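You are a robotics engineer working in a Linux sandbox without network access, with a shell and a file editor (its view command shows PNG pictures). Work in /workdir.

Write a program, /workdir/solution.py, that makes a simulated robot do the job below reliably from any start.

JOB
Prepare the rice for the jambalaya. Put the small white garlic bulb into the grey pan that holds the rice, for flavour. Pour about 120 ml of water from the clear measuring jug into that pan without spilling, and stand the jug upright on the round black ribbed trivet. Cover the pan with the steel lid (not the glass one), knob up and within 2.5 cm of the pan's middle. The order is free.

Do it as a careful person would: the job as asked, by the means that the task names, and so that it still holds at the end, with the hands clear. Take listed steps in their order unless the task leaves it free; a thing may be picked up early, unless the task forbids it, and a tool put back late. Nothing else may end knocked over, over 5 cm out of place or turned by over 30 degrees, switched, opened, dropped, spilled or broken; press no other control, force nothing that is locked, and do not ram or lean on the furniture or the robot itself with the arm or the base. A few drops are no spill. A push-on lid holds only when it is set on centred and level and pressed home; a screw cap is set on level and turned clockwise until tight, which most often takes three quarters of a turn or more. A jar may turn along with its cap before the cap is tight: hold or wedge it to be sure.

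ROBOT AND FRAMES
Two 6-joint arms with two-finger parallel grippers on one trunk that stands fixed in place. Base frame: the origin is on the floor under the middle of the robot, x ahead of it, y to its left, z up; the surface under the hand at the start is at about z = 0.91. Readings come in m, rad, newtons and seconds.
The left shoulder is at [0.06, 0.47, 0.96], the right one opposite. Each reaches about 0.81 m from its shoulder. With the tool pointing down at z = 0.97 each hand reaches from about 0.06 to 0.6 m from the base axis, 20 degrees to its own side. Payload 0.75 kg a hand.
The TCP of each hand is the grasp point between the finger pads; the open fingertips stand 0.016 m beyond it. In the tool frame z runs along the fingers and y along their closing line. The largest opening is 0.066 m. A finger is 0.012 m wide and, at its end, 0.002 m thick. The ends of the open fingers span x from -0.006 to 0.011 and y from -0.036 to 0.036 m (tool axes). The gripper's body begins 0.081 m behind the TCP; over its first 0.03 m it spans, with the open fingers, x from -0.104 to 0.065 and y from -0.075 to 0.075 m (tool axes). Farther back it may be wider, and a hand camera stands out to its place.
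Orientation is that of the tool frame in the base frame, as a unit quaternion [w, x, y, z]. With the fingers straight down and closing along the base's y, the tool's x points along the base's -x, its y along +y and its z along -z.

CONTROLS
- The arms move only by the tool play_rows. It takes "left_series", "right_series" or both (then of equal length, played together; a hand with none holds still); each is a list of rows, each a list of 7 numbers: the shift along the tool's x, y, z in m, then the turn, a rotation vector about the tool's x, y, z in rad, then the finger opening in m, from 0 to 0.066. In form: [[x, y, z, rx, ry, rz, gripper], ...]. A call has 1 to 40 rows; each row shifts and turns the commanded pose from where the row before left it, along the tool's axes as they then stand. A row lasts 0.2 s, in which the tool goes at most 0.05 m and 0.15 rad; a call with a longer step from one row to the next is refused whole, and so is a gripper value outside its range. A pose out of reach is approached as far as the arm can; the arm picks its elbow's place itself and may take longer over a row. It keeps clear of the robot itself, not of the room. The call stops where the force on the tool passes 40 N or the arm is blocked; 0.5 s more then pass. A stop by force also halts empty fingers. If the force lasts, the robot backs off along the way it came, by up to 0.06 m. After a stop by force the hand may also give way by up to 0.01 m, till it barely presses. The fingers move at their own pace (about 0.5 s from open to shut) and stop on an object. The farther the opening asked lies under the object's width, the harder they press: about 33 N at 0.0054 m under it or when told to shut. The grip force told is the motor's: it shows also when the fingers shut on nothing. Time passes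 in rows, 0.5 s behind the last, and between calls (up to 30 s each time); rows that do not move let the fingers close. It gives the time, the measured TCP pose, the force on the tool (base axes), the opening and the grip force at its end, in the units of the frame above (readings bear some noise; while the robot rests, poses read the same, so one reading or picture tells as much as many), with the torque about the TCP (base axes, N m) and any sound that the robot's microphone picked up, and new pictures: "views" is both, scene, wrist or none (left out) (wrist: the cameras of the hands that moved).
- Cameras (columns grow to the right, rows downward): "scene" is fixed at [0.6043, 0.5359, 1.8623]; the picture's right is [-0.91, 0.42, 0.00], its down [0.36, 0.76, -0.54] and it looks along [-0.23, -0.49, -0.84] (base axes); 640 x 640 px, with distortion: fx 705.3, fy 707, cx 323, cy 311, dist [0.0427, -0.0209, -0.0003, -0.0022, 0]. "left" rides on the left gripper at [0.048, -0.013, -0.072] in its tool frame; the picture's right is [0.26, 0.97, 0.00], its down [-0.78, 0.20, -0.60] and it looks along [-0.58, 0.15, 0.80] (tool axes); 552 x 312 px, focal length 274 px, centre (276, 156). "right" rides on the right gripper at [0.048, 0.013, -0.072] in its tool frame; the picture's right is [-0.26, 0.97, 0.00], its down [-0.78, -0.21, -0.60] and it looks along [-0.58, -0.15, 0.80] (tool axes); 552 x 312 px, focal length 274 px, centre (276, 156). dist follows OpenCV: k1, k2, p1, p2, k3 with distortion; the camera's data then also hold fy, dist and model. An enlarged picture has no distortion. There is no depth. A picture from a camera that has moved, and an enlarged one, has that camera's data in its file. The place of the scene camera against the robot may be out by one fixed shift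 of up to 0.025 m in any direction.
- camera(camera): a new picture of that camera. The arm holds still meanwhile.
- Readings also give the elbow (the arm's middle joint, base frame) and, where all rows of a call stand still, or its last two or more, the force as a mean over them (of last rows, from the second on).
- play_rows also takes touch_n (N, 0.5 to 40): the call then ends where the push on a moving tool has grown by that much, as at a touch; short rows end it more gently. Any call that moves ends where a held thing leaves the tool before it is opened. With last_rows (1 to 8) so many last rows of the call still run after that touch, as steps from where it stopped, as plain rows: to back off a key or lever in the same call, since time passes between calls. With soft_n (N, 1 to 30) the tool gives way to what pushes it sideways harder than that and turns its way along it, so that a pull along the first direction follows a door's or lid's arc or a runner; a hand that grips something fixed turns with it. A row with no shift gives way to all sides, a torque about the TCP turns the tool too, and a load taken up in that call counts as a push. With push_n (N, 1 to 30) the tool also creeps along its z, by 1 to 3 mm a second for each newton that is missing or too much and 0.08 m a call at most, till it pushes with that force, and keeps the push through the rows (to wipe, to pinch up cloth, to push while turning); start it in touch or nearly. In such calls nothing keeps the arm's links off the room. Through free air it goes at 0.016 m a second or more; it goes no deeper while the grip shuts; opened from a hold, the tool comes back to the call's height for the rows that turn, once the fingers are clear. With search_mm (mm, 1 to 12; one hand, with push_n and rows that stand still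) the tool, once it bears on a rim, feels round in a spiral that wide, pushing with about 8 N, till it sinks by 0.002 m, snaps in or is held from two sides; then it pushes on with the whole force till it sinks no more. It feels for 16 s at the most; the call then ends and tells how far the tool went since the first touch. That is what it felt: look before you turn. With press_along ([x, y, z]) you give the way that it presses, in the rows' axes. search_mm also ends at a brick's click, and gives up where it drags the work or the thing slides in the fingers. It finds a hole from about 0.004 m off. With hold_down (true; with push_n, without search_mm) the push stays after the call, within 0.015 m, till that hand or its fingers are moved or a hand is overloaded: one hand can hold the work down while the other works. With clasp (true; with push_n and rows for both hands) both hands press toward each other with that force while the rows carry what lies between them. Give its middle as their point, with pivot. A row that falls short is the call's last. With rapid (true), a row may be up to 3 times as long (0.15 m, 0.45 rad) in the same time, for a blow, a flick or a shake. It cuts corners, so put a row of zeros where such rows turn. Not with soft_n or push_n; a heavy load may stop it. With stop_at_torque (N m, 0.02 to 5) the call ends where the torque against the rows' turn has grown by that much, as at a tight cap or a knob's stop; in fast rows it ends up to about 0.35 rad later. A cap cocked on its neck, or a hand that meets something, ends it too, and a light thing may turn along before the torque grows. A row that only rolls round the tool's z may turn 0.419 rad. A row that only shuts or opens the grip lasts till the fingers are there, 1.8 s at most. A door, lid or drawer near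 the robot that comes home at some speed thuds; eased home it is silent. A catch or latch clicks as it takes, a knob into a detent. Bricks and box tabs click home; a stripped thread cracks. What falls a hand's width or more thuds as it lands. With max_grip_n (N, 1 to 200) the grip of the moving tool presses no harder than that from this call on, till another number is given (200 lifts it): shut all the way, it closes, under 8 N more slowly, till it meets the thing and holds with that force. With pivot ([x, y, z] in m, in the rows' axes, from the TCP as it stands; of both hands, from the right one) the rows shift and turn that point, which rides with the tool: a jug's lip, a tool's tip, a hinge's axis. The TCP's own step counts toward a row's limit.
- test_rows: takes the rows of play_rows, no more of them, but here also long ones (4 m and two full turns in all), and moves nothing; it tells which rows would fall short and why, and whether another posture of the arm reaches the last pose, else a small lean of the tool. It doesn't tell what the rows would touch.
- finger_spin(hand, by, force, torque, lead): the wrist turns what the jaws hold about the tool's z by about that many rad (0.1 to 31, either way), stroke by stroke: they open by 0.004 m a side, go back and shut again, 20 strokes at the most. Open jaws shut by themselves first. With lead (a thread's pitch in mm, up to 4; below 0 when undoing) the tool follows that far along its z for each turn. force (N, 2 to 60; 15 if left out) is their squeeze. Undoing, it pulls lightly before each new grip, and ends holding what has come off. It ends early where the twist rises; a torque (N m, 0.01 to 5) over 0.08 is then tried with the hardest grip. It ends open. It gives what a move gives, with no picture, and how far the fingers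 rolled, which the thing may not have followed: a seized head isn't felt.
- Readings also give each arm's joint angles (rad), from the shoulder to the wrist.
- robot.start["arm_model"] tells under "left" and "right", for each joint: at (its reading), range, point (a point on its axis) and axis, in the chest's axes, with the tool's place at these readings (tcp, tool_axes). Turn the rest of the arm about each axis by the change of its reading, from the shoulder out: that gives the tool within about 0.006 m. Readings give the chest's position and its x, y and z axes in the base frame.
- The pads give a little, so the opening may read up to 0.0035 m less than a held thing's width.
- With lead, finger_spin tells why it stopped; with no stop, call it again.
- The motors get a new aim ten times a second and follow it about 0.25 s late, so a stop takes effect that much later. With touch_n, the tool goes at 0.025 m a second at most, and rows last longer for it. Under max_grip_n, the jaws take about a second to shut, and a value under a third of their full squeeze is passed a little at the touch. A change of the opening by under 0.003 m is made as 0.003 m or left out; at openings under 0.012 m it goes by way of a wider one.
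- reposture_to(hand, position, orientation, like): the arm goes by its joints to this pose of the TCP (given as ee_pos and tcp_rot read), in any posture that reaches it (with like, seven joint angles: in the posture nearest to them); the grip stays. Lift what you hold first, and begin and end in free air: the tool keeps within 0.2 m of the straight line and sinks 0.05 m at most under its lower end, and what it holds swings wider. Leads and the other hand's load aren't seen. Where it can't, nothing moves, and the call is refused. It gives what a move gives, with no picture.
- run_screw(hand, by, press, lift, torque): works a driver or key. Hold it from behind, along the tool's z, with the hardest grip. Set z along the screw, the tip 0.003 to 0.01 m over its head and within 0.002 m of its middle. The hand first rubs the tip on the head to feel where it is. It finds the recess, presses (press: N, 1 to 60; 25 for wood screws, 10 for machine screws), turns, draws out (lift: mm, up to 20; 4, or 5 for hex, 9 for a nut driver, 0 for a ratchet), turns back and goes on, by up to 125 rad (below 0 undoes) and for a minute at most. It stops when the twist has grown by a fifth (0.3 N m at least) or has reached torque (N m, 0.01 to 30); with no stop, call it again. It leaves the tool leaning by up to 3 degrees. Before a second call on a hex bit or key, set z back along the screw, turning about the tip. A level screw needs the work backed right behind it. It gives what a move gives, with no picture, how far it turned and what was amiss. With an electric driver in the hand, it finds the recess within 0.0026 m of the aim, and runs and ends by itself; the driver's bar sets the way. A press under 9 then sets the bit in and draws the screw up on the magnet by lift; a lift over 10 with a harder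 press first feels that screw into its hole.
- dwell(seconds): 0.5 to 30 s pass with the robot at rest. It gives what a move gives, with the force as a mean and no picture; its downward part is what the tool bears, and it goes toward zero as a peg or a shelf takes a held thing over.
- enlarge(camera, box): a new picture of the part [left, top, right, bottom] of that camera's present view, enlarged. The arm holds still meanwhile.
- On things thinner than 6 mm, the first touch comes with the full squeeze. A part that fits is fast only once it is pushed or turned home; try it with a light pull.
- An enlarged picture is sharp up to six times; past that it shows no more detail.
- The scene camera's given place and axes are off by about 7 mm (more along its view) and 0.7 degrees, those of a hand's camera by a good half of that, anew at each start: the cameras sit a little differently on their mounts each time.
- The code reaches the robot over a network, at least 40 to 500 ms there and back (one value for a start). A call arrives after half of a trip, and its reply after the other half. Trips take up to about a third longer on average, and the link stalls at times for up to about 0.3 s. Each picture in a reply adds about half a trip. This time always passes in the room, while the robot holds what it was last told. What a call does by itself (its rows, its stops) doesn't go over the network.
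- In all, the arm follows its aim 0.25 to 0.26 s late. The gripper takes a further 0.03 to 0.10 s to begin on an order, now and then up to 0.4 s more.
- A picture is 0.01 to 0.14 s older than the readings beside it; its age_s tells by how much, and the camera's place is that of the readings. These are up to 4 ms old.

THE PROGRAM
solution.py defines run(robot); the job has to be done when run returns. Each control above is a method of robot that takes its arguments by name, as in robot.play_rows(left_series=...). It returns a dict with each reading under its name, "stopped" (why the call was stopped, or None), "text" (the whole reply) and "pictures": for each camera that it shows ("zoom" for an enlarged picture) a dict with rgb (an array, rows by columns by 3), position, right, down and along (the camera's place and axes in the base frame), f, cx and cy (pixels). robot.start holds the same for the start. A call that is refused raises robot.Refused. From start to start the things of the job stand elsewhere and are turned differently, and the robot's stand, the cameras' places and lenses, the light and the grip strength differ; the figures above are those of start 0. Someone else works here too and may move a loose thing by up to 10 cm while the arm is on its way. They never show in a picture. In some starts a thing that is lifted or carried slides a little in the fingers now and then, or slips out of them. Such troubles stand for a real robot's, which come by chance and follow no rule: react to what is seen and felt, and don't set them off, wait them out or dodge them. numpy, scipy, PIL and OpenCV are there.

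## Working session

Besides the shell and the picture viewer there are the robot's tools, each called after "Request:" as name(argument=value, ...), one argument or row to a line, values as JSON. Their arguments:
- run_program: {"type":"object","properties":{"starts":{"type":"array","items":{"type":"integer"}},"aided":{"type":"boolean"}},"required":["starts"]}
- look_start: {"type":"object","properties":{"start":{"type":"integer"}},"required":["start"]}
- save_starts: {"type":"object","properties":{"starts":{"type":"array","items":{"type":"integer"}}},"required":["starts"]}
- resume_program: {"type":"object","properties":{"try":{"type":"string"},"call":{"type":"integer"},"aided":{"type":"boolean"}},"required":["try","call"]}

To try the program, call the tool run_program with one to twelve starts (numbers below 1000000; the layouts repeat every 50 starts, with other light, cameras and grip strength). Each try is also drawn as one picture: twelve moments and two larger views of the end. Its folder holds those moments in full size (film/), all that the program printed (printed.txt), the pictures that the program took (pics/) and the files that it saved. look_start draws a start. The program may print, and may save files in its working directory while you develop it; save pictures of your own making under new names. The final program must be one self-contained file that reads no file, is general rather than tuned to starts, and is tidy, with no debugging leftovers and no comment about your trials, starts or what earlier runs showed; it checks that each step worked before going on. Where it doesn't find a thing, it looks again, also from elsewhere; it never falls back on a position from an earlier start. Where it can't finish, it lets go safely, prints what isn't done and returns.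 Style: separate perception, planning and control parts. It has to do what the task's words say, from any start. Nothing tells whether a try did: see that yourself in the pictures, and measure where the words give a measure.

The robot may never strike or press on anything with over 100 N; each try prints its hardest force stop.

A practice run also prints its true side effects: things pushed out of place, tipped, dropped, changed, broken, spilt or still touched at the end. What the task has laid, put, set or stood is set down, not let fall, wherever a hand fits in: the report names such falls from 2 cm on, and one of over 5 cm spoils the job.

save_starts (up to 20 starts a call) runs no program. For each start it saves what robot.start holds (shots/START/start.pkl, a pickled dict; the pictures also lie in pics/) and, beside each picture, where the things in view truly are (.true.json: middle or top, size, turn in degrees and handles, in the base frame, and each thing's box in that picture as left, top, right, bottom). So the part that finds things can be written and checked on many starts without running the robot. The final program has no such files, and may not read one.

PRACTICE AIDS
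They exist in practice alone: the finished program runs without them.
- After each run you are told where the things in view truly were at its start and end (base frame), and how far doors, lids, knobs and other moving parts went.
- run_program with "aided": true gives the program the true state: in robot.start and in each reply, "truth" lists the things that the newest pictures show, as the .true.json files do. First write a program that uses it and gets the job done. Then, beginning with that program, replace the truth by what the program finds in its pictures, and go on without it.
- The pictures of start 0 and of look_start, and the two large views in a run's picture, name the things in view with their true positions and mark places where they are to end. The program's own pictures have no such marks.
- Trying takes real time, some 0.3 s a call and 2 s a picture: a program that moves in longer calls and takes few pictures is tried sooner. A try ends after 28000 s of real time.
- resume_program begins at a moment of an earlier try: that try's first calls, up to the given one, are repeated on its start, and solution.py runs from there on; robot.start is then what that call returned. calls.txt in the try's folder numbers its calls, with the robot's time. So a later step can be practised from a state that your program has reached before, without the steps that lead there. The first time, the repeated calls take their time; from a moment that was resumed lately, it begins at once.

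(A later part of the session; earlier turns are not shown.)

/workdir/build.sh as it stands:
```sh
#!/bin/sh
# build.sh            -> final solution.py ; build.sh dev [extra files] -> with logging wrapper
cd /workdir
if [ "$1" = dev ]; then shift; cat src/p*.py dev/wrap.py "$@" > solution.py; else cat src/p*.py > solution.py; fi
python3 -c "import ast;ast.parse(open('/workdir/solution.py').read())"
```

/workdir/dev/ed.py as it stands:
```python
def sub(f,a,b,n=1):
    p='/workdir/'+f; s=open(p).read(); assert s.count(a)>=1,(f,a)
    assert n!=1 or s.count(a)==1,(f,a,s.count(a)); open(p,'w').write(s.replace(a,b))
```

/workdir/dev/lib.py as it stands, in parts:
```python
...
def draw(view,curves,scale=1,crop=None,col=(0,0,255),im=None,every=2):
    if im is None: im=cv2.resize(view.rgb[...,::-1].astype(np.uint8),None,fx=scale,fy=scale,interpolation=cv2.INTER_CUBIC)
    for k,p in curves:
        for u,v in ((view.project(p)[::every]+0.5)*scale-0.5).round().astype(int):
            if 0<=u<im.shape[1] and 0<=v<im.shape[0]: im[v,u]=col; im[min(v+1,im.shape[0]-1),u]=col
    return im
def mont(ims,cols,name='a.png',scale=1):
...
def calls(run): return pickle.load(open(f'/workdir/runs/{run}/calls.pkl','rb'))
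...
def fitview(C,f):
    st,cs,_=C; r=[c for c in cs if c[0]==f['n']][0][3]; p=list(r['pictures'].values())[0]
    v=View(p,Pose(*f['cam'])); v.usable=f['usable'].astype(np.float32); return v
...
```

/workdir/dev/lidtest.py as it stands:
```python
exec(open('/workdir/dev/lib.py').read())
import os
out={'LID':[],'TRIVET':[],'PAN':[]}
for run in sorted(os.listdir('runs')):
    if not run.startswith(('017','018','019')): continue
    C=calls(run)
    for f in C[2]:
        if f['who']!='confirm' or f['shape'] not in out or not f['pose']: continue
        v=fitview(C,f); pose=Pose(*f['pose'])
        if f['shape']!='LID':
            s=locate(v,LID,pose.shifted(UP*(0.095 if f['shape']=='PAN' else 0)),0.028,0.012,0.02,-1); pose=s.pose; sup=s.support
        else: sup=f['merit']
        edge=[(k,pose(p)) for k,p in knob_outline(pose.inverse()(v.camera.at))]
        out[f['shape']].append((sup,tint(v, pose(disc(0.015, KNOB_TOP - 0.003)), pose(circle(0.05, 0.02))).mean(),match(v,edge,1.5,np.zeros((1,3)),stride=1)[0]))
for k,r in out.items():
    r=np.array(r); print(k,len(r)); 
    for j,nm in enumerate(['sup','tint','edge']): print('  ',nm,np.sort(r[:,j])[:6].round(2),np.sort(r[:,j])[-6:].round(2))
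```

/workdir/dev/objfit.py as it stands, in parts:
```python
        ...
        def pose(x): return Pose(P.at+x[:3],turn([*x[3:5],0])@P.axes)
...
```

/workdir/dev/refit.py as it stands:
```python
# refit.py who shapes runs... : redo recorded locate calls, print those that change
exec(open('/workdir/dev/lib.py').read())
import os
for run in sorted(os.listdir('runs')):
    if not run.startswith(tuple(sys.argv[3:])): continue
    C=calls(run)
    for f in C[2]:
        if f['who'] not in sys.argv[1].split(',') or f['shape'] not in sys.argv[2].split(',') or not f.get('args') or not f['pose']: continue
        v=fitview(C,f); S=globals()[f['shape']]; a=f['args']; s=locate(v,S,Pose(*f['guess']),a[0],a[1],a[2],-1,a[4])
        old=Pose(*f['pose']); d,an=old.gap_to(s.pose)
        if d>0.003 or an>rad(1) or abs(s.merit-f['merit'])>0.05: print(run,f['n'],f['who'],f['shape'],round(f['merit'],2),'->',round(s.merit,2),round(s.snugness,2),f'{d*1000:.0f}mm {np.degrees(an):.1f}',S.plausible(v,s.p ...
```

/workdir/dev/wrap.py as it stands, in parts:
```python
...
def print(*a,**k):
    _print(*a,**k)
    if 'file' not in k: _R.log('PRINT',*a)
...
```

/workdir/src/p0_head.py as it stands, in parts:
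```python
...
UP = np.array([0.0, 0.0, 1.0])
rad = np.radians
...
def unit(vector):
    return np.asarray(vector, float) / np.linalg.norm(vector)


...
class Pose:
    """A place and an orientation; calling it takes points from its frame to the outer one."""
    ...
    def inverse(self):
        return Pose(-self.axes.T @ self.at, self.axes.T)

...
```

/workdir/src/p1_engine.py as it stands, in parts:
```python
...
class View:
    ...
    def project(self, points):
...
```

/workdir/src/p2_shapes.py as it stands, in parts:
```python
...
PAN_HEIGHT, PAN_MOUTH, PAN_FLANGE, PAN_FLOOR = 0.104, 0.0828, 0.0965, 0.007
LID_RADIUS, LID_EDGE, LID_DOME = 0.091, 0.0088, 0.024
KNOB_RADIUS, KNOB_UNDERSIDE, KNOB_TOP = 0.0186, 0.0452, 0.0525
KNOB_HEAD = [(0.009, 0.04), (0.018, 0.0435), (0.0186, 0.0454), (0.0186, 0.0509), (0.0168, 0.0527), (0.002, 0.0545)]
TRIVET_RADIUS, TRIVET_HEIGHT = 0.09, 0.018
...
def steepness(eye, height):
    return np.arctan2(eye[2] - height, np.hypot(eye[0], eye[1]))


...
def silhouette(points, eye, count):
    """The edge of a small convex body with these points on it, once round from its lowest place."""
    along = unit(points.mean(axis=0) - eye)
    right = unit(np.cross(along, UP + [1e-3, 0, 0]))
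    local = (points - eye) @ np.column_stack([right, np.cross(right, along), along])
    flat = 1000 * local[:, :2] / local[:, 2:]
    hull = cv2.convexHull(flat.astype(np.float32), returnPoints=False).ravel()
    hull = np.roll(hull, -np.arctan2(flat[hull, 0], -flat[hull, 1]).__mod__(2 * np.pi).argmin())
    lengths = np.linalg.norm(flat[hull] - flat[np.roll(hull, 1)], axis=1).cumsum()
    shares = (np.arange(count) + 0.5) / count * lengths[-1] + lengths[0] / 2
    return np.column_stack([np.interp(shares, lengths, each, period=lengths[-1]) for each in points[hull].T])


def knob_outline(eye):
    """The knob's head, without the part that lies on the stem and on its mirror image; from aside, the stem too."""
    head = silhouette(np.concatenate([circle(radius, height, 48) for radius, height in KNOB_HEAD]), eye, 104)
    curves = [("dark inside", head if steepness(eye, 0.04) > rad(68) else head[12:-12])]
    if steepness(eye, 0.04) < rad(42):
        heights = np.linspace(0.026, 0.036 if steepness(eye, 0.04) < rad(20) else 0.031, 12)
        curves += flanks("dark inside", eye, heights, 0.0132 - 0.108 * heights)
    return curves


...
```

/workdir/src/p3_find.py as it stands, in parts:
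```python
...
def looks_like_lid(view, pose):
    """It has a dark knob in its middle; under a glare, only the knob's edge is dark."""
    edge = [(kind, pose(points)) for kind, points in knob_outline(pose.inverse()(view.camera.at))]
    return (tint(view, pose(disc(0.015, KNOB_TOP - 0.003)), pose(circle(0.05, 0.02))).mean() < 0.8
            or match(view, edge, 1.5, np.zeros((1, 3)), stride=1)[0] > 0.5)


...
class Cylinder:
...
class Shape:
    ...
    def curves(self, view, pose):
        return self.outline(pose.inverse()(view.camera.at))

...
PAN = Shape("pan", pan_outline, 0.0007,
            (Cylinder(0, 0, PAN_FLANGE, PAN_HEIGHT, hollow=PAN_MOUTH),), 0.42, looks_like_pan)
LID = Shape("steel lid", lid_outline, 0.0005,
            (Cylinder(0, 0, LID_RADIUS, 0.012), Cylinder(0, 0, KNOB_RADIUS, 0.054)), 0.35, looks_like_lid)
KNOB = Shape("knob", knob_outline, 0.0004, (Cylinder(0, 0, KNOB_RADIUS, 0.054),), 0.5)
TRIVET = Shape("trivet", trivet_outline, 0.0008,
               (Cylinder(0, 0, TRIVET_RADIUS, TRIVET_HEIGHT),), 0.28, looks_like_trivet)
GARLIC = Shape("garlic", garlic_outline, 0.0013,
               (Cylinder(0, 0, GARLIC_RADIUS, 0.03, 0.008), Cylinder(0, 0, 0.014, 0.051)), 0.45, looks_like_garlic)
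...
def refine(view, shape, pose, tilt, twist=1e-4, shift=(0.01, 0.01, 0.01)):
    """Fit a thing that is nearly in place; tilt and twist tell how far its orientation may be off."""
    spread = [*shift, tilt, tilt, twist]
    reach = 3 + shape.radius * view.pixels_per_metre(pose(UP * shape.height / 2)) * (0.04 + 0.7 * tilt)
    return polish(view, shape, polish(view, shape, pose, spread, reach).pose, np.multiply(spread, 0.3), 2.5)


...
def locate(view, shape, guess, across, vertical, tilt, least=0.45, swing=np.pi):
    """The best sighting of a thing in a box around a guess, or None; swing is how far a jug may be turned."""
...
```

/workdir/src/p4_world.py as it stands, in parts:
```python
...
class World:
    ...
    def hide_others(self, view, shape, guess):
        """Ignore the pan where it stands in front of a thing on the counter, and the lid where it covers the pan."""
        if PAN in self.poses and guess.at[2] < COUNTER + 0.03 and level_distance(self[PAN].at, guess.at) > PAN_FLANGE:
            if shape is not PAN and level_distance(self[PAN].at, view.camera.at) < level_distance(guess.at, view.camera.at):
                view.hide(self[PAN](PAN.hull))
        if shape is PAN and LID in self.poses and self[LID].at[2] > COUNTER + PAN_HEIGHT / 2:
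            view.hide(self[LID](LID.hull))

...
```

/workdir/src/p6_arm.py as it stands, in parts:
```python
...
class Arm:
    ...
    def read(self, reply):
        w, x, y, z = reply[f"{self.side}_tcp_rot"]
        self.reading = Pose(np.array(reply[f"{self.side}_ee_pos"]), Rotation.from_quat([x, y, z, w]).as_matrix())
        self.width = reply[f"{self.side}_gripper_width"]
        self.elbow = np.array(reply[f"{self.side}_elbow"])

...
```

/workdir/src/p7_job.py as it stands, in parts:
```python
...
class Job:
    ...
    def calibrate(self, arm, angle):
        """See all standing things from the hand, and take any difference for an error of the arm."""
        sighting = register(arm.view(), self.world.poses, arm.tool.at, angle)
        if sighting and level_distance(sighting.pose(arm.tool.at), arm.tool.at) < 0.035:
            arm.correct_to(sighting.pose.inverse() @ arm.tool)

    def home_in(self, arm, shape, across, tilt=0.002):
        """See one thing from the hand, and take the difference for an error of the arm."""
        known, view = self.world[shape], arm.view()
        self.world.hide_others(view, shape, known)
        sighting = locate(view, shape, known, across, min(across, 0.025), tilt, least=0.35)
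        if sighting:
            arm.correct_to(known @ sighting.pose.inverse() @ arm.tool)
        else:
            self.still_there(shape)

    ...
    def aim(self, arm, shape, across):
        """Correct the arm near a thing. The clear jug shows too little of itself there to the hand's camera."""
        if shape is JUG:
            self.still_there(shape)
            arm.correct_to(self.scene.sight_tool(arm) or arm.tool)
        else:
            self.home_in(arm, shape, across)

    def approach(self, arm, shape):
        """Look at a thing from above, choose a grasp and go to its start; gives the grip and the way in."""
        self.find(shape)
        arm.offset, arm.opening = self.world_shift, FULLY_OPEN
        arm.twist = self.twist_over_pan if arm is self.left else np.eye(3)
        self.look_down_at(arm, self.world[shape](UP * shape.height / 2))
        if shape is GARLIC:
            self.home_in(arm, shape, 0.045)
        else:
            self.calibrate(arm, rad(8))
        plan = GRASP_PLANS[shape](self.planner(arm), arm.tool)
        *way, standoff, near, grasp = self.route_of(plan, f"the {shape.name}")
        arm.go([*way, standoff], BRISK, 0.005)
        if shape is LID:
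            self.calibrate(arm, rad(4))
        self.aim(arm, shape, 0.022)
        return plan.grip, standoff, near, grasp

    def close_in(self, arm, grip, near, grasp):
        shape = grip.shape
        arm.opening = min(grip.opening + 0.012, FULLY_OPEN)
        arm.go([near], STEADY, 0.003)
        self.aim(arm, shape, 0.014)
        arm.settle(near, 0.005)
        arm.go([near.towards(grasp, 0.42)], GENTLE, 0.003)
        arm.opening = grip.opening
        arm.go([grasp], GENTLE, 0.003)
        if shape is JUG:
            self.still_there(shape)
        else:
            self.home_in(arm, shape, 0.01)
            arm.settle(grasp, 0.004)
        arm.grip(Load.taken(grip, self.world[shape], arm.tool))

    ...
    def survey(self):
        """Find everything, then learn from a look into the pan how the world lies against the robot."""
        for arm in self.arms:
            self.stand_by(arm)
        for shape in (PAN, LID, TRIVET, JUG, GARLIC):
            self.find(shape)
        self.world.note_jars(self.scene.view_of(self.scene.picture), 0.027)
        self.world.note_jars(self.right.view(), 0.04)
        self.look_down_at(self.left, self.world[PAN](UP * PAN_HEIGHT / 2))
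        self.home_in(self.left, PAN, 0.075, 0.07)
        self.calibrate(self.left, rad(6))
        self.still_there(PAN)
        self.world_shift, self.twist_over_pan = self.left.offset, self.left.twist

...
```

```bash
cd /workdir; cat > dev/knob5.py <<'E'
exec(open('/workdir/dev/lib.py').read())
import os,dataclasses
V=[]
for run in sorted(os.listdir('runs')):
    if not run.startswith(('017','018','019')): continue
    C=calls(run)
    for f in C[2]:
        if f['shape']=='LID' and f['who']=='home_in':
            v=fitview(C,f); g=Pose(*f['guess']); V.append((run,f['n'],v,g,f))
ims=[]
for run,n,v,g,f in V:
    e=g.inverse()(v.camera.at); fw=unit((g.at-v.camera.at)*[1,1,0]); A=np.array([fw,np.cross(UP,fw),UP])
    row=[locate(v,S,g,0.022,0.02,0.06,-1) for S in (KNOB,LID)]
    print(run[2:],n,'st %.0f'%np.degrees(steepness(e,.04)),*['| %.2f/%.2f %s %s'%(s.support,s.snugness,(A@(s.pose(UP*.045)-g(UP*.045))*1000).round().astype(int),np.degrees(A@s.pose.axes[:,2])[:2].round(1)) for s in row])
    if run[-2:] in('26','15','10'):
        im=(255*(v.rgb[...,::-1]/255)**0.8).astype(np.uint8).copy(); s=row[0]
        draw(v,[(k,s.pose(p)) for k,p in LID.curves(v,s.pose)],1,im=im,every=1); ims.append(im[:200])
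mont(ims,3)
E
time python3 dev/knob5.py
```

```text
7_start15 110 st 11 | 0.72/0.68 [-2  0  3] [-4.9 -0.2] | 0.70/0.61 [-2  0  2] [ 1.5 -0.1]
7_start15 113 st -0 | 0.78/0.74 [-4  2  5] [ 2.4 -0.4] | 0.75/0.64 [-4  2  5] [ 1.4 -0.3]
7_start15 116 st -10 | 0.81/0.76 [-11   2  -5] [ 2.4 -0.1] | 0.77/0.61 [-11   2  -5] [ 0.8 -0.2]
7_start7 109 st 26 | 0.88/0.87 [ 4  0 -1] [-2.5 -1.4] | 0.83/0.81 [ 4  0 -1] [-2.1 -1.2]
7_start7 112 st 19 | 0.86/0.85 [-1 -3 -4] [-1.7 -0.9] | 0.80/0.74 [ 0 -3 -4] [-1.8 -0.8]
7_start7 115 st 8 | 0.87/0.85 [-3 -1 -1] [-0.6 -0.7] | 0.77/0.70 [-3 -1 -1] [-1.8 -0.8]
8_start10 157 st 23 | 0.86/0.83 [-2  0  2] [3.1 1.7] | 0.80/0.77 [-2  0  2] [3.1 1.7]
8_start10 159 st 13 | 0.77/0.74 [-7  1  5] [4.1 1.8] | 0.71/0.60 [-6  1  5] [2.2 2.2]
8_start10 163 st 5 | 0.85/0.82 [-20  -1   8] [2.4 1.8] | 0.76/0.72 [-20  -1   8] [0.8 1.8]
8_start11 162 st 22 | 0.90/0.89 [0 0 1] [ 0.5 -0.2] | 0.82/0.78 [1 0 1] [0.6 0.1]
8_start11 165 st 13 | 0.75/0.73 [0 0 0] [ 1.  -0.4] | 0.77/0.66 [0 0 0] [ 0.4 -0.1]
8_start11 168 st 5 | 0.90/0.86 [1 1 0] [ 0.6 -0.5] | 0.76/0.72 [1 1 0] [-0.7 -0.4]
8_start21 144 st 44 | 0.80/0.77 [0 0 1] [-0.6 -0. ] | 0.88/0.84 [1 0 1] [0.6 0.2]
8_start21 146 st 35 | 0.82/0.78 [-1  2  2] [-0.  0.] | 0.79/0.71 [0 2 2] [0.6 0. ]
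8_start21 150 st 25 | 0.86/0.84 [-1  0  1] [ 0.7 -0.1] | 0.74/0.70 [-1  1  1] [0.6 0.2]
8_start30 190 st 34 | 0.81/0.76 [1 0 0] [ 0.2 -0.1] | 0.82/0.79 [1 0 1] [0.6 0.1]
8_start30 195 st 26 | 0.84/0.82 [-1 -2  1] [0.7 0.1] | 0.79/0.75 [ 0 -2  1] [0.6 0.2]
8_start30 198 st 18 | 0.74/0.70 [ 0 -1  1] [1.1 0.1] | 0.78/0.70 [ 0 -1  1] [0.9 0.1]
9_start0 173 st 21 | 0.88/0.87 [1 0 1] [0.5 0.1] | 0.81/0.78 [1 0 0] [0.7 0.1]
9_start0 176 st 12 | 0.79/0.77 [ 0 -3  2] [0.5 0.2] | 0.74/0.67 [ 0 -3  2] [-0.   0.5]
9_start0 179 st 2 | 0.86/0.80 [-2 -1  1] [-0.6  0.2] | 0.76/0.72 [-2 -1  1] [-1.3  0.2]
9_start1 123 st 27 | 0.85/0.82 [0 5 0] [-0.5 -1. ] | 0.80/0.78 [0 5 0] [-0.1 -1.1]
9_start1 125 st 19 | 0.88/0.85 [ 2  0 -1] [-0.1 -1.2] | 0.78/0.73 [ 3  0 -1] [-0.1 -0.9]
9_start1 128 st 9 | 0.77/0.74 [ 2  0 -1] [ 2. -1.] | 0.70/0.63 [ 3  0 -1] [-1.  -0.7]
9_start26 129 st 8 | 0.78/0.73 [ 3 -2 -6] [-0.1 -3.9] | 0.78/0.66 [ 4 -2 -6] [-1.  -3.4]
9_start26 133 st 2 | 0.76/0.66 [ 2 -4 -6] [ 1.3 -4.1] | 0.75/0.64 [ 2 -4 -5] [-1.7 -3.5]
9_start26 140 st -9 | 0.84/0.73 [ 0 -5 -5] [-6.1 -3.9] | 0.64/0.56 [ 0 -5 -5] [-3.4 -4.2]
9_start26 160 st 8 | 0.73/0.71 [ 3  0 -4] [-0.  -2.2] | 0.75/0.66 [ 3  0 -4] [-1.  -1.8]
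9_start26 163 st 1 | 0.80/0.71 [ 1 -1 -4] [-0.1 -2.1] | 0.78/0.68 [ 1 -1 -4] [-1.7 -2.1]
9_start26 171 st -9 | 0.82/0.72 [-1 -2 -4] [-5.8 -2.5] | 0.76/0.60 [-1 -2 -4] [-5.7 -2.2]
9_start27 165 st 15 | 0.89/0.88 [1 0 1] [ 1.1 -0.2] | 0.89/0.83 [1 0 1] [0.8 0.2]
9_start27 168 st 8 | 0.75/0.69 [ 0 -2  1] [ 3.1 -0.4] | 0.73/0.62 [ 0 -2  1] [-0.5  0.1]
9_start27 171 st -1 | 0.83/0.79 [ 0 -1  1] [ 0.1 -0.1] | 0.81/0.73 [ 0 -1  1] [-1.8 -0.2]
9_start48 147 st 22 | 0.88/0.87 [0 0 1] [0.3 0.1] | 0.80/0.78 [0 0 1] [0.4 0.3]
9_start48 150 st 15 | 0.81/0.79 [-1  3  1] [0.5 0.2] | 0.81/0.73 [-1  3  1] [0.4 0.5]
9_start48 153 st 7 | 0.78/0.75 [0 2 1] [-0.4  0.5] | 0.70/0.65 [0 2 1] [-0.9  0.3]
9_start5 132 st 36 | 0.83/0.81 [-1  0  1] [-0.   0.1] | 0.85/0.79 [0 0 1] [0.6 0.2]
9_start5 136 st 28 | 0.86/0.85 [-1  1  3] [0.4 0.1] | 0.84/0.76 [-1  1  3] [0.6 0.3]
9_start5 139 st 16 | 0.83/0.80 [-1  0  1] [0.4 0.2] | 0.83/0.76 [0 0 1] [0.4 0.2]
9_start8 127 st 34 | 0.82/0.78 [1 0 0] [ 0.3 -0.1] | 0.81/0.77 [1 0 0] [ 0.5 -0.1]
9_start8 130 st 24 | 0.84/0.82 [ 0 -1  0] [ 0.9 -0.1] | 0.81/0.75 [ 0 -1  0] [ 1. -0.]
9_start8 133 st 15 | 0.81/0.78 [0 0 1] [ 1.5 -0. ] | 0.80/0.68 [0 0 1] [ 0.9 -0.1]
real	0m50.684s
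user	0m51.394s
sys	0m2.154s
```

View /workdir/pics/a.png

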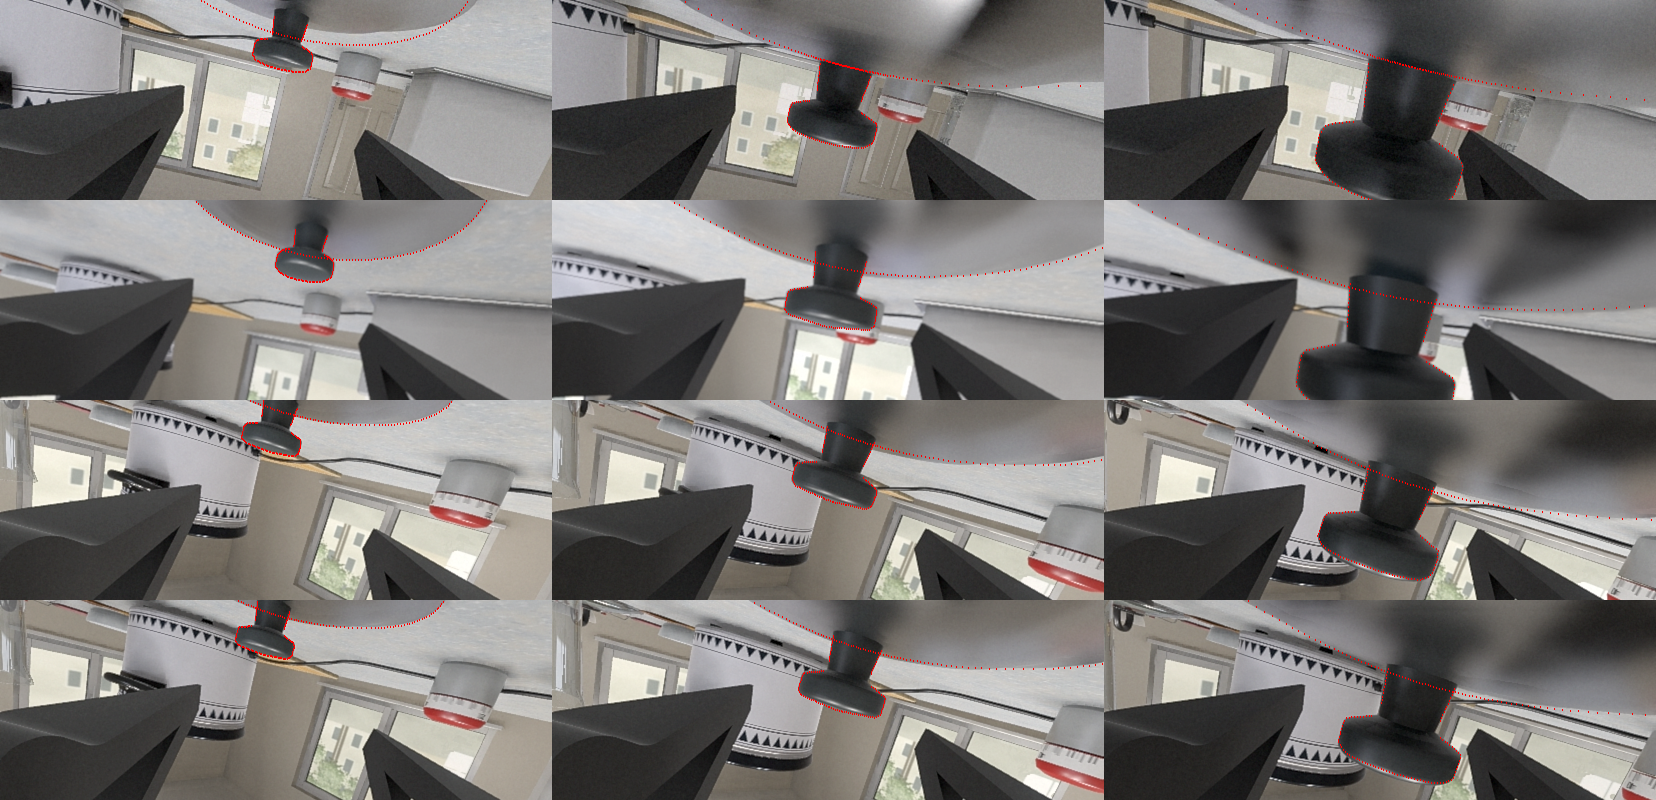

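```bash
cd /workdir; python3 - <<'E'
exec(open('dev/ed.py').read())
sub('src/p3_find.py','''KNOB = Shape("knob", knob_outline, 0.0004, (Cylinder(0, 0, KNOB_RADIUS, 0.054),), 0.5)
''','')
sub('src/p2_shapes.py','''    hull = np.roll(hull, -np.arctan2(flat[hull, 0], -flat[hull, 1]).__mod__(2 * np.pi).argmin())
''','''    hull = np.roll(hull, -(np.arctan2(flat[hull, 0], -flat[hull, 1]) % (2 * np.pi)).argmin())
''')
sub('src/p7_job.py','''    def home_in(self, arm, shape, across, tilt=0.002):
        """See one thing from the hand, and take the difference for an error of the arm."""
        known, view = self.world[shape], arm.view()
        self.world.hide_others(view, shape, known)
        sighting = locate(view, shape, known, across, min(across, 0.025), tilt, least=0.35)
''','''    def home_in(self, arm, shape, across):
        """See one thing from the hand, and take the difference for an error of the arm."""
        known, view = self.world[shape], arm.view()
        self.world.hide_others(view, shape, known)
        tilt = 0.002 if shape is GARLIC else 0.065
        sighting = locate(view, shape, known, across, min(across, 0.025), tilt, least=0.4)
''')
sub('src/p7_job.py','self.home_in(self.left, PAN, 0.075, 0.07)','self.home_in(self.left, PAN, 0.075)')
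sub('src/p7_job.py','''        if shape is LID:
            self.calibrate(arm, rad(4))
        self.aim(arm, shape, 0.022)
''','''        self.aim(arm, shape, 0.035 if shape is LID else 0.022)
''')
sub('src/p7_job.py','self.home_in(arm, shape, 0.01)','self.home_in(arm, shape, 0.014)')
E
time python3 dev/refit.py confirm,sight_held LID 017 018 019; python3 dev/lidtest.py; cat dev/wide.py
```

```text
017_start15 6 confirm LID 0.87 -> 0.78 0.71 1mm 0.1 True
017_start15 105 confirm LID 0.87 -> 0.78 0.71 1mm 0.1 True
017_start7 130 confirm LID 0.81 -> 0.8 0.68 4mm 1.4 True
018_start10 6 confirm LID 0.86 -> 0.81 0.75 1mm 0.1 True
018_start10 150 confirm LID 0.86 -> 0.81 0.75 1mm 0.1 True
018_start10 174 sight_held LID 0.91 -> 0.82 0.76 1mm 0.1 True
018_start10 184 confirm LID 0.88 -> 0.79 0.71 1mm 0.1 True
018_start11 6 confirm LID 0.87 -> 0.79 0.72 1mm 0.1 True
018_start11 156 confirm LID 0.87 -> 0.79 0.72 1mm 0.1 True
018_start11 176 sight_held LID 0.94 -> 0.84 0.79 1mm 0.1 True
018_start11 187 confirm LID 0.88 -> 0.8 0.72 0mm 0.0 True
018_start21 6 confirm LID 0.88 -> 0.81 0.75 1mm 0.1 True
018_start21 138 confirm LID 0.88 -> 0.82 0.75 1mm 0.1 True
018_start21 168 confirm LID 0.57 -> 0.84 0.73 8mm 1.7 True
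018_start26 8 confirm LID 0.88 -> 0.81 0.74 1mm 0.1 True
018_start30 6 confirm LID 0.86 -> 0.78 0.65 1mm 0.5 True
018_start30 184 confirm LID 0.86 -> 0.79 0.66 1mm 0.5 True
018_start30 203 sight_held LID 0.92 -> 0.86 0.8 0mm 0.0 True
018_start8 9 confirm LID 0.86 -> 0.78 0.71 1mm 0.1 True
019_start0 187 sight_held LID 0.8 -> 0.82 0.83 5mm 0.7 True
019_start1 7 confirm LID 0.86 -> 0.76 0.69 2mm 0.1 True
019_start1 117 confirm LID 0.86 -> 0.75 0.69 2mm 0.1 True
019_start1 145 confirm LID 0.94 -> 0.89 0.8 1mm 0.2 True
019_start1 146 confirm LID 0.94 -> 0.89 0.8 1mm 0.2 True
019_start1 147 confirm LID 0.94 -> 0.89 0.8 1mm 0.2 True
019_start26 6 confirm LID 0.87 -> 0.8 0.74 1mm 0.1 True
019_start26 123 confirm LID 0.87 -> 0.8 0.74 1mm 0.1 True
019_start26 151 confirm LID 0.84 -> 0.77 0.7 1mm 0.1 True
019_start26 183 sight_held LID 0.93 -> 0.86 0.81 0mm 0.0 True
019_start27 179 sight_held LID 0.96 -> 0.9 0.85 0mm 0.1 True
019_start27 191 confirm LID 0.84 -> 0.73 0.67 0mm 0.0 True
019_start48 6 confirm LID 0.86 -> 0.78 0.71 1mm 0.1 True
019_start48 140 confirm LID 0.87 -> 0.78 0.71 1mm 0.1 True
019_start48 158 sight_held LID 0.85 -> 0.77 0.73 1mm 0.1 True
019_start48 170 confirm LID 0.52 -> 0.87 0.78 11mm 1.4 True
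019_start8 6 confirm LID 0.85 -> 0.77 0.71 1mm 0.1 True
019_start8 118 confirm LID 0.85 -> 0.78 0.71 1mm 0.1 True
019_start8 138 sight_held LID 0.86 -> 0.71 0.65 7mm 0.7 True
LID 49
   sup [0.52 0.57 0.81 0.83 0.83 0.84] [0.93 0.93 0.93 0.94 0.94 0.94]
   tint [0.4  0.41 0.41 0.41 0.43 0.44] [0.79 0.79 0.79 0.95 0.95 0.95]
   edge [0.2  0.22 0.42 0.47 0.47 0.48] [0.8  0.8  0.8  0.81 0.82 0.86]
TRIVET 36
   sup [0.47 0.55 0.57 0.61 0.61 0.63] [0.71 0.71 0.71 0.71 0.72 0.73]
   tint [0.92 0.92 0.94 0.94 0.95 0.95] [1.07 1.1  1.15 1.18 1.32 1.38]
   edge [0.   0.   0.01 0.01 0.02 0.02] [0.16 0.16 0.18 0.18 0.18 0.2 ]
PAN 90
   sup [0.24 0.24 0.24 0.25 0.26 0.26] [0.41 0.41 0.41 0.41 0.41 0.41]
   tint [0.75 0.76 0.77 0.78 0.8  0.8 ] [1.09 1.38 2.4  2.45 2.49 2.54]
   edge [0. 0. 0. 0. 0. 0.] [0.03 0.08 0.08 0.1  0.1  0.2 ]
import sys; A=sys.argv[:]; sys.argv=A[:1]
exec(open('/workdir/dev/plan.py').read())
for name in A[1].split(','):
  t0=time.time(); out=[]; tints=[]; bt=[]
  for s in range(int(A[2]),int(A[3])):
    d,T=shot(s); pic=d['pictures']['scene']; v=View(pic); w=World(); sc=SceneCamera(type('R',(),{'start':d}),w,[])
    f=locate(v,PAN,true_pose(T,'rice pan'),0.045,0.03,0.015); w.poses[PAN]=sc.level_by(f.pose); off=w[PAN].at-true_pose(T,'rice pan').at
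    if name=='jars':
        J=spice_jars(sc.view_of(pic)); K=spice_jars(View(d['pictures']['right'])); o=np.array(T['oregano jar']['centre'][:2] if 'oregano jar' in T else [9,9])
        e=lambda J,off:min([np.hypot(j.x-off[0]-o[0],j.y-off[1]-o[1]) for j in J]+[9.99])
        out.append(f'{s}:{e(J,off)*1000:.0f}/{e(K,0*off)*1000:.0f}'+''.join(f'(FALSE {j.x:.2f},{j.y:.2f})' for j in J+K if j.x<0.8 and -0.38<j.y<0.6)); continue
    for n in ('steel lid','trivet','measuring jug','garlic bulb'):
        if n==name: break
        w.poses[N[n]]=true_pose(T,n).shifted(off)
    sh=N[name]; sh=JUG_BODY if sh is JUG else sh; P=true_pose(T,name).shifted(off); v=sc.view_of(pic)
    c=w.candidates(v,sh,0.008,0.012)
    good=[i for i,f in enumerate(c) if level_distance(f.pose.at,P.at)<0.025]; bad=[f.merit for f in c if level_distance(f.pose.at,P.at)>=0.025]
    if not good or good[0]>0 or c[0].merit<0.55: out.append(f'{s}:'+('MISS' if not good else f"#{good[0]} {c[good[0]].merit:.2f}")+f'/{max(bad+[0]):.2f}')
    if sh is JUG_BODY:
        tt=lambda p:(lambda t:(0.75*t[1]+0.25*t[2])/t[0])(tint(v,p(disc(0.03,0.03)),p(circle(0.1,0.0))))
        if good: tints.append(tt(c[good[0]].pose))
        bt+=[tt(f.pose) for f in c if level_distance(f.pose.at,P.at)>0.1]
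  print(name,'%.1fs'%((time.time()-t0)/(int(A[3])-int(A[2]))),' | '.join(out))
  if tints: print(np.sort(tints).round(3),np.percentile(bt,[10,50,75,90,100]))
real	0m10.562s
user	0m10.193s
sys	0m0.452s
```

```bash
cd /workdir; cat > dev/knob6.py <<'E'
exec(open('/workdir/dev/lib.py').read())
import os
V=[]
for run in sorted(os.listdir('runs')):
    if not run.startswith(('018','019')): continue
    C=calls(run)
    for f in C[2]:
        if f['shape']=='LID' and f['who'] in('confirm',) and f['merit']>0.8 and (f['n']<12 or f['guess'][0][2]>0.98):
            v=fitview(C,f); V.append((v,Pose(*f['pose'])))
H=list(KNOB_HEAD)
for dz in (-0.001,-0.0005,0,0.0005,0.001):
  for dr in (0,-0.0003):
    KNOB_HEAD=[(r+dr,z+dz) for r,z in H]
    r=np.array([(s.support,s.snugness,np.degrees(s.pose.tilt)) for v,P in V for s in [refine(v,LID,P,0.01,shift=[0.003]*3)]]); print(dz,dr,r.mean(axis=0),np.median(r[:,2]))
KNOB_HEAD=H; ims=[]
for v,P in V[:12]:
    s=refine(v,LID,P,0.01,shift=[0.003]*3); im=draw(v,[(k,s.pose(p)) for k,p in LID.curves(v,s.pose)],2,every=1)
    c=(v.project(s.pose(UP*.04))*2).astype(int); ims.append(im[c[1]-150:c[1]+150,c[0]-150:c[0]+150])
mont(ims,6)
E
python3 dev/knob6.py
```

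```text
-0.001 0 [0.7722 0.7052 0.743 ] 0.33013522088836833
-0.001 -0.0003 [0.7486 0.6838 0.7816] 0.3421688624376599
-0.0005 0 [0.7992 0.7238 0.7423] 0.3131754002612131
-0.0005 -0.0003 [0.7621 0.688  0.7874] 0.33724430440758485
0 0 [0.8272 0.7484 0.734 ] 0.2862897874001375
0 -0.0003 [0.7822 0.6916 0.7789] 0.22829639074488708
0.0005 0 [0.8743 0.7799 0.7294] 0.23985105102715662
0.0005 -0.0003 [0.8092 0.7008 0.7287] 0.24096089575303895
0.001 0 [0.878  0.8075 0.7493] 0.2808949920085114
0.001 -0.0003 [0.8501 0.7213 0.7269] 0.26216604644258784
```

View /workdir/pics/a.png

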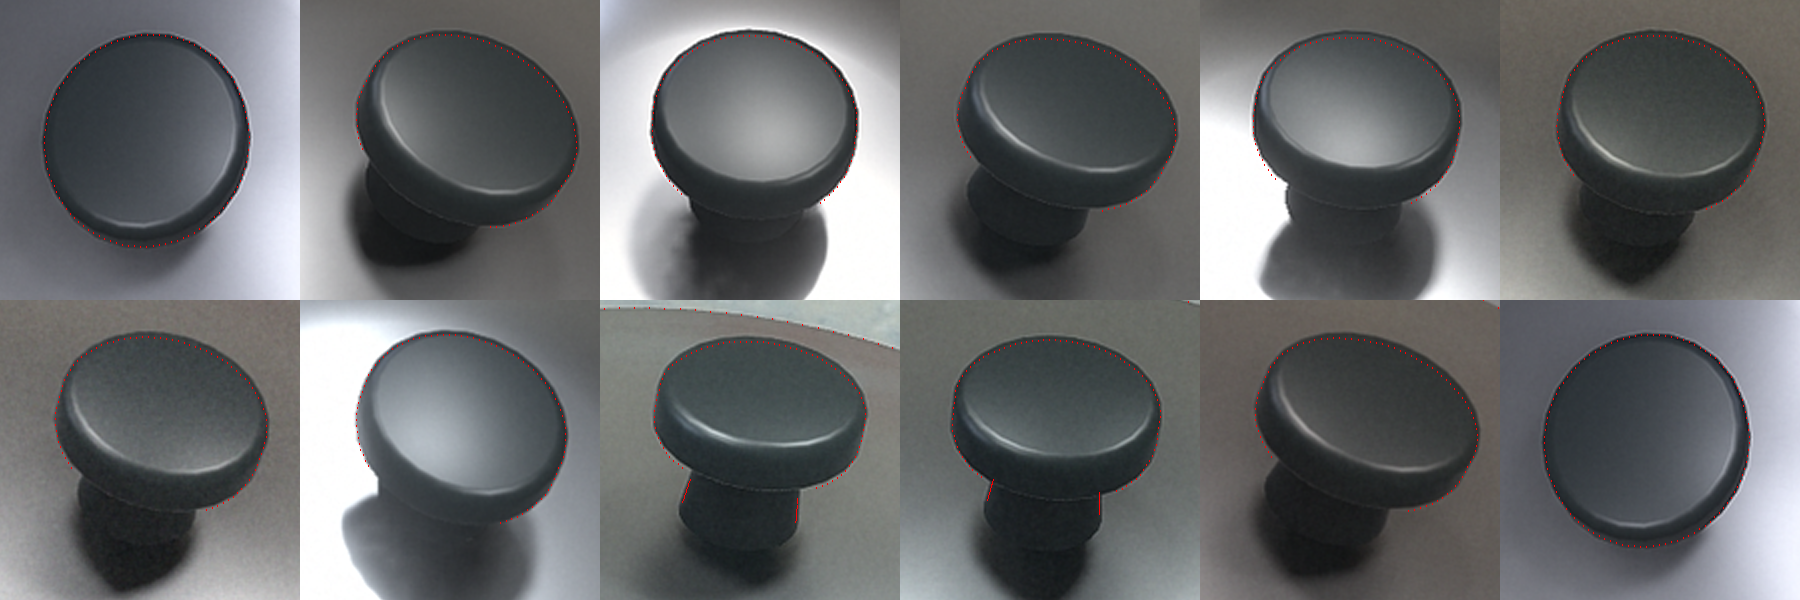

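```bash
cd /workdir; python3 - <<'E'
exec(open('dev/ed.py').read())
sub('src/p2_shapes.py','''KNOB_HEAD = [(0.009, 0.04), (0.018, 0.0435), (0.0186, 0.0454), (0.0186, 0.0509), (0.0168, 0.0527), (0.002, 0.0545)]''','''KNOB_HEAD = [(0.009, 0.041), (0.018, 0.0445), (0.0186, 0.0464), (0.0186, 0.0519), (0.0168, 0.0537), (0.002, 0.0555)]''')
sub('src/p2_shapes.py','0.0132 - 0.108 * heights)','0.0133 - 0.108 * heights)')
sub('src/p2_shapes.py','np.linspace(0.026, 0.036 if steepness(eye, 0.04) < rad(20) else 0.031, 12)','np.linspace(0.027, 0.037 if steepness(eye, 0.04) < rad(20) else 0.032, 12)')
sub('src/p2_shapes.py','0.091, 0.0088, 0.024','0.091, 0.0088, 0.025')
sub('src/p3_find.py','stride=1)[0] > 0.5)','stride=1)[0] > 0.4)')
E
python3 dev/knob5.py | cut -d'|' -f1,3 | awk 'NR%2==0'; python3 dev/lidtest.py | head -4; python3 dev/wide.py "steel lid" 0 50; ./build.sh dev
```

```text
LID 49
   sup [0.52 0.57 0.81 0.83 0.83 0.84] [0.93 0.93 0.93 0.94 0.94 0.94]
   tint [0.4  0.41 0.41 0.41 0.43 0.44] [0.79 0.79 0.79 0.95 0.95 0.95]
   edge [0.25 0.25 0.53 0.68 0.68 0.7 ] [0.88 0.91 0.93 0.93 0.93 0.94]
steel lid 0.9s Traceback (most recent call last):
  File "/workdir/dev/knob5.py", line 13, in <module>
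    row=[locate(v,S,g,0.022,0.02,0.06,-1) for S in (KNOB,LID)]
                                                    ^^^^
NameError: name 'KNOB' is not defined
```

```bash
cd /workdir; sed -i 's/for S in (KNOB,LID)/for S in (LID,)/' dev/knob5.py; python3 dev/knob5.py | awk 'NR%2==0'
```

```text
7_start15 113 st -0 | 0.72/0.63 [-4  2  4] [ 1.3 -0.4]
7_start7 109 st 26 | 0.83/0.81 [ 3  0 -2] [-2.7 -1.3]
7_start7 115 st 8 | 0.83/0.77 [-2 -1 -2] [-2.9 -0.7]
8_start10 159 st 13 | 0.77/0.66 [-6  1  4] [1.8 1.8]
8_start11 162 st 22 | 0.82/0.81 [0 0 0] [ 0.  -0.2]
8_start11 168 st 5 | 0.82/0.75 [ 1  1 -1] [-1.2 -0.5]
8_start21 146 st 35 | 0.79/0.76 [-1  2  1] [ 0. -0.]
8_start30 190 st 34 | 0.82/0.77 [0 0 0] [0. 0.]
8_start30 198 st 18 | 0.75/0.68 [ 0 -1  0] [0.1 0. ]
9_start0 176 st 12 | 0.80/0.71 [ 0 -3  1] [-0.6  0.1]
9_start1 123 st 27 | 0.80/0.76 [-1  5  0] [-0.7 -1.3]
9_start1 128 st 9 | 0.77/0.70 [ 3  0 -2] [-1.3 -1.1]
9_start26 133 st 2 | 0.76/0.67 [ 2 -4 -6] [-2.  -3.8]
9_start26 160 st 8 | 0.73/0.65 [ 4  0 -5] [-1.3 -2. ]
9_start26 171 st -9 | 0.73/0.63 [-1 -2 -5] [-6.4 -2.4]
9_start27 168 st 8 | 0.77/0.63 [ 0 -2  0] [-0.8 -0.1]
9_start48 147 st 22 | 0.80/0.78 [0 0 0] [-0.2  0. ]
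9_start48 153 st 7 | 0.77/0.70 [0 2 0] [-1.2  0.3]
9_start5 136 st 28 | 0.84/0.81 [-1  1  2] [-0.   0.2]
9_start8 127 st 34 | 0.81/0.75 [0 0 0] [-0.1 -0.1]
9_start8 133 st 15 | 0.80/0.74 [1 0 0] [0.1 0. ]
```

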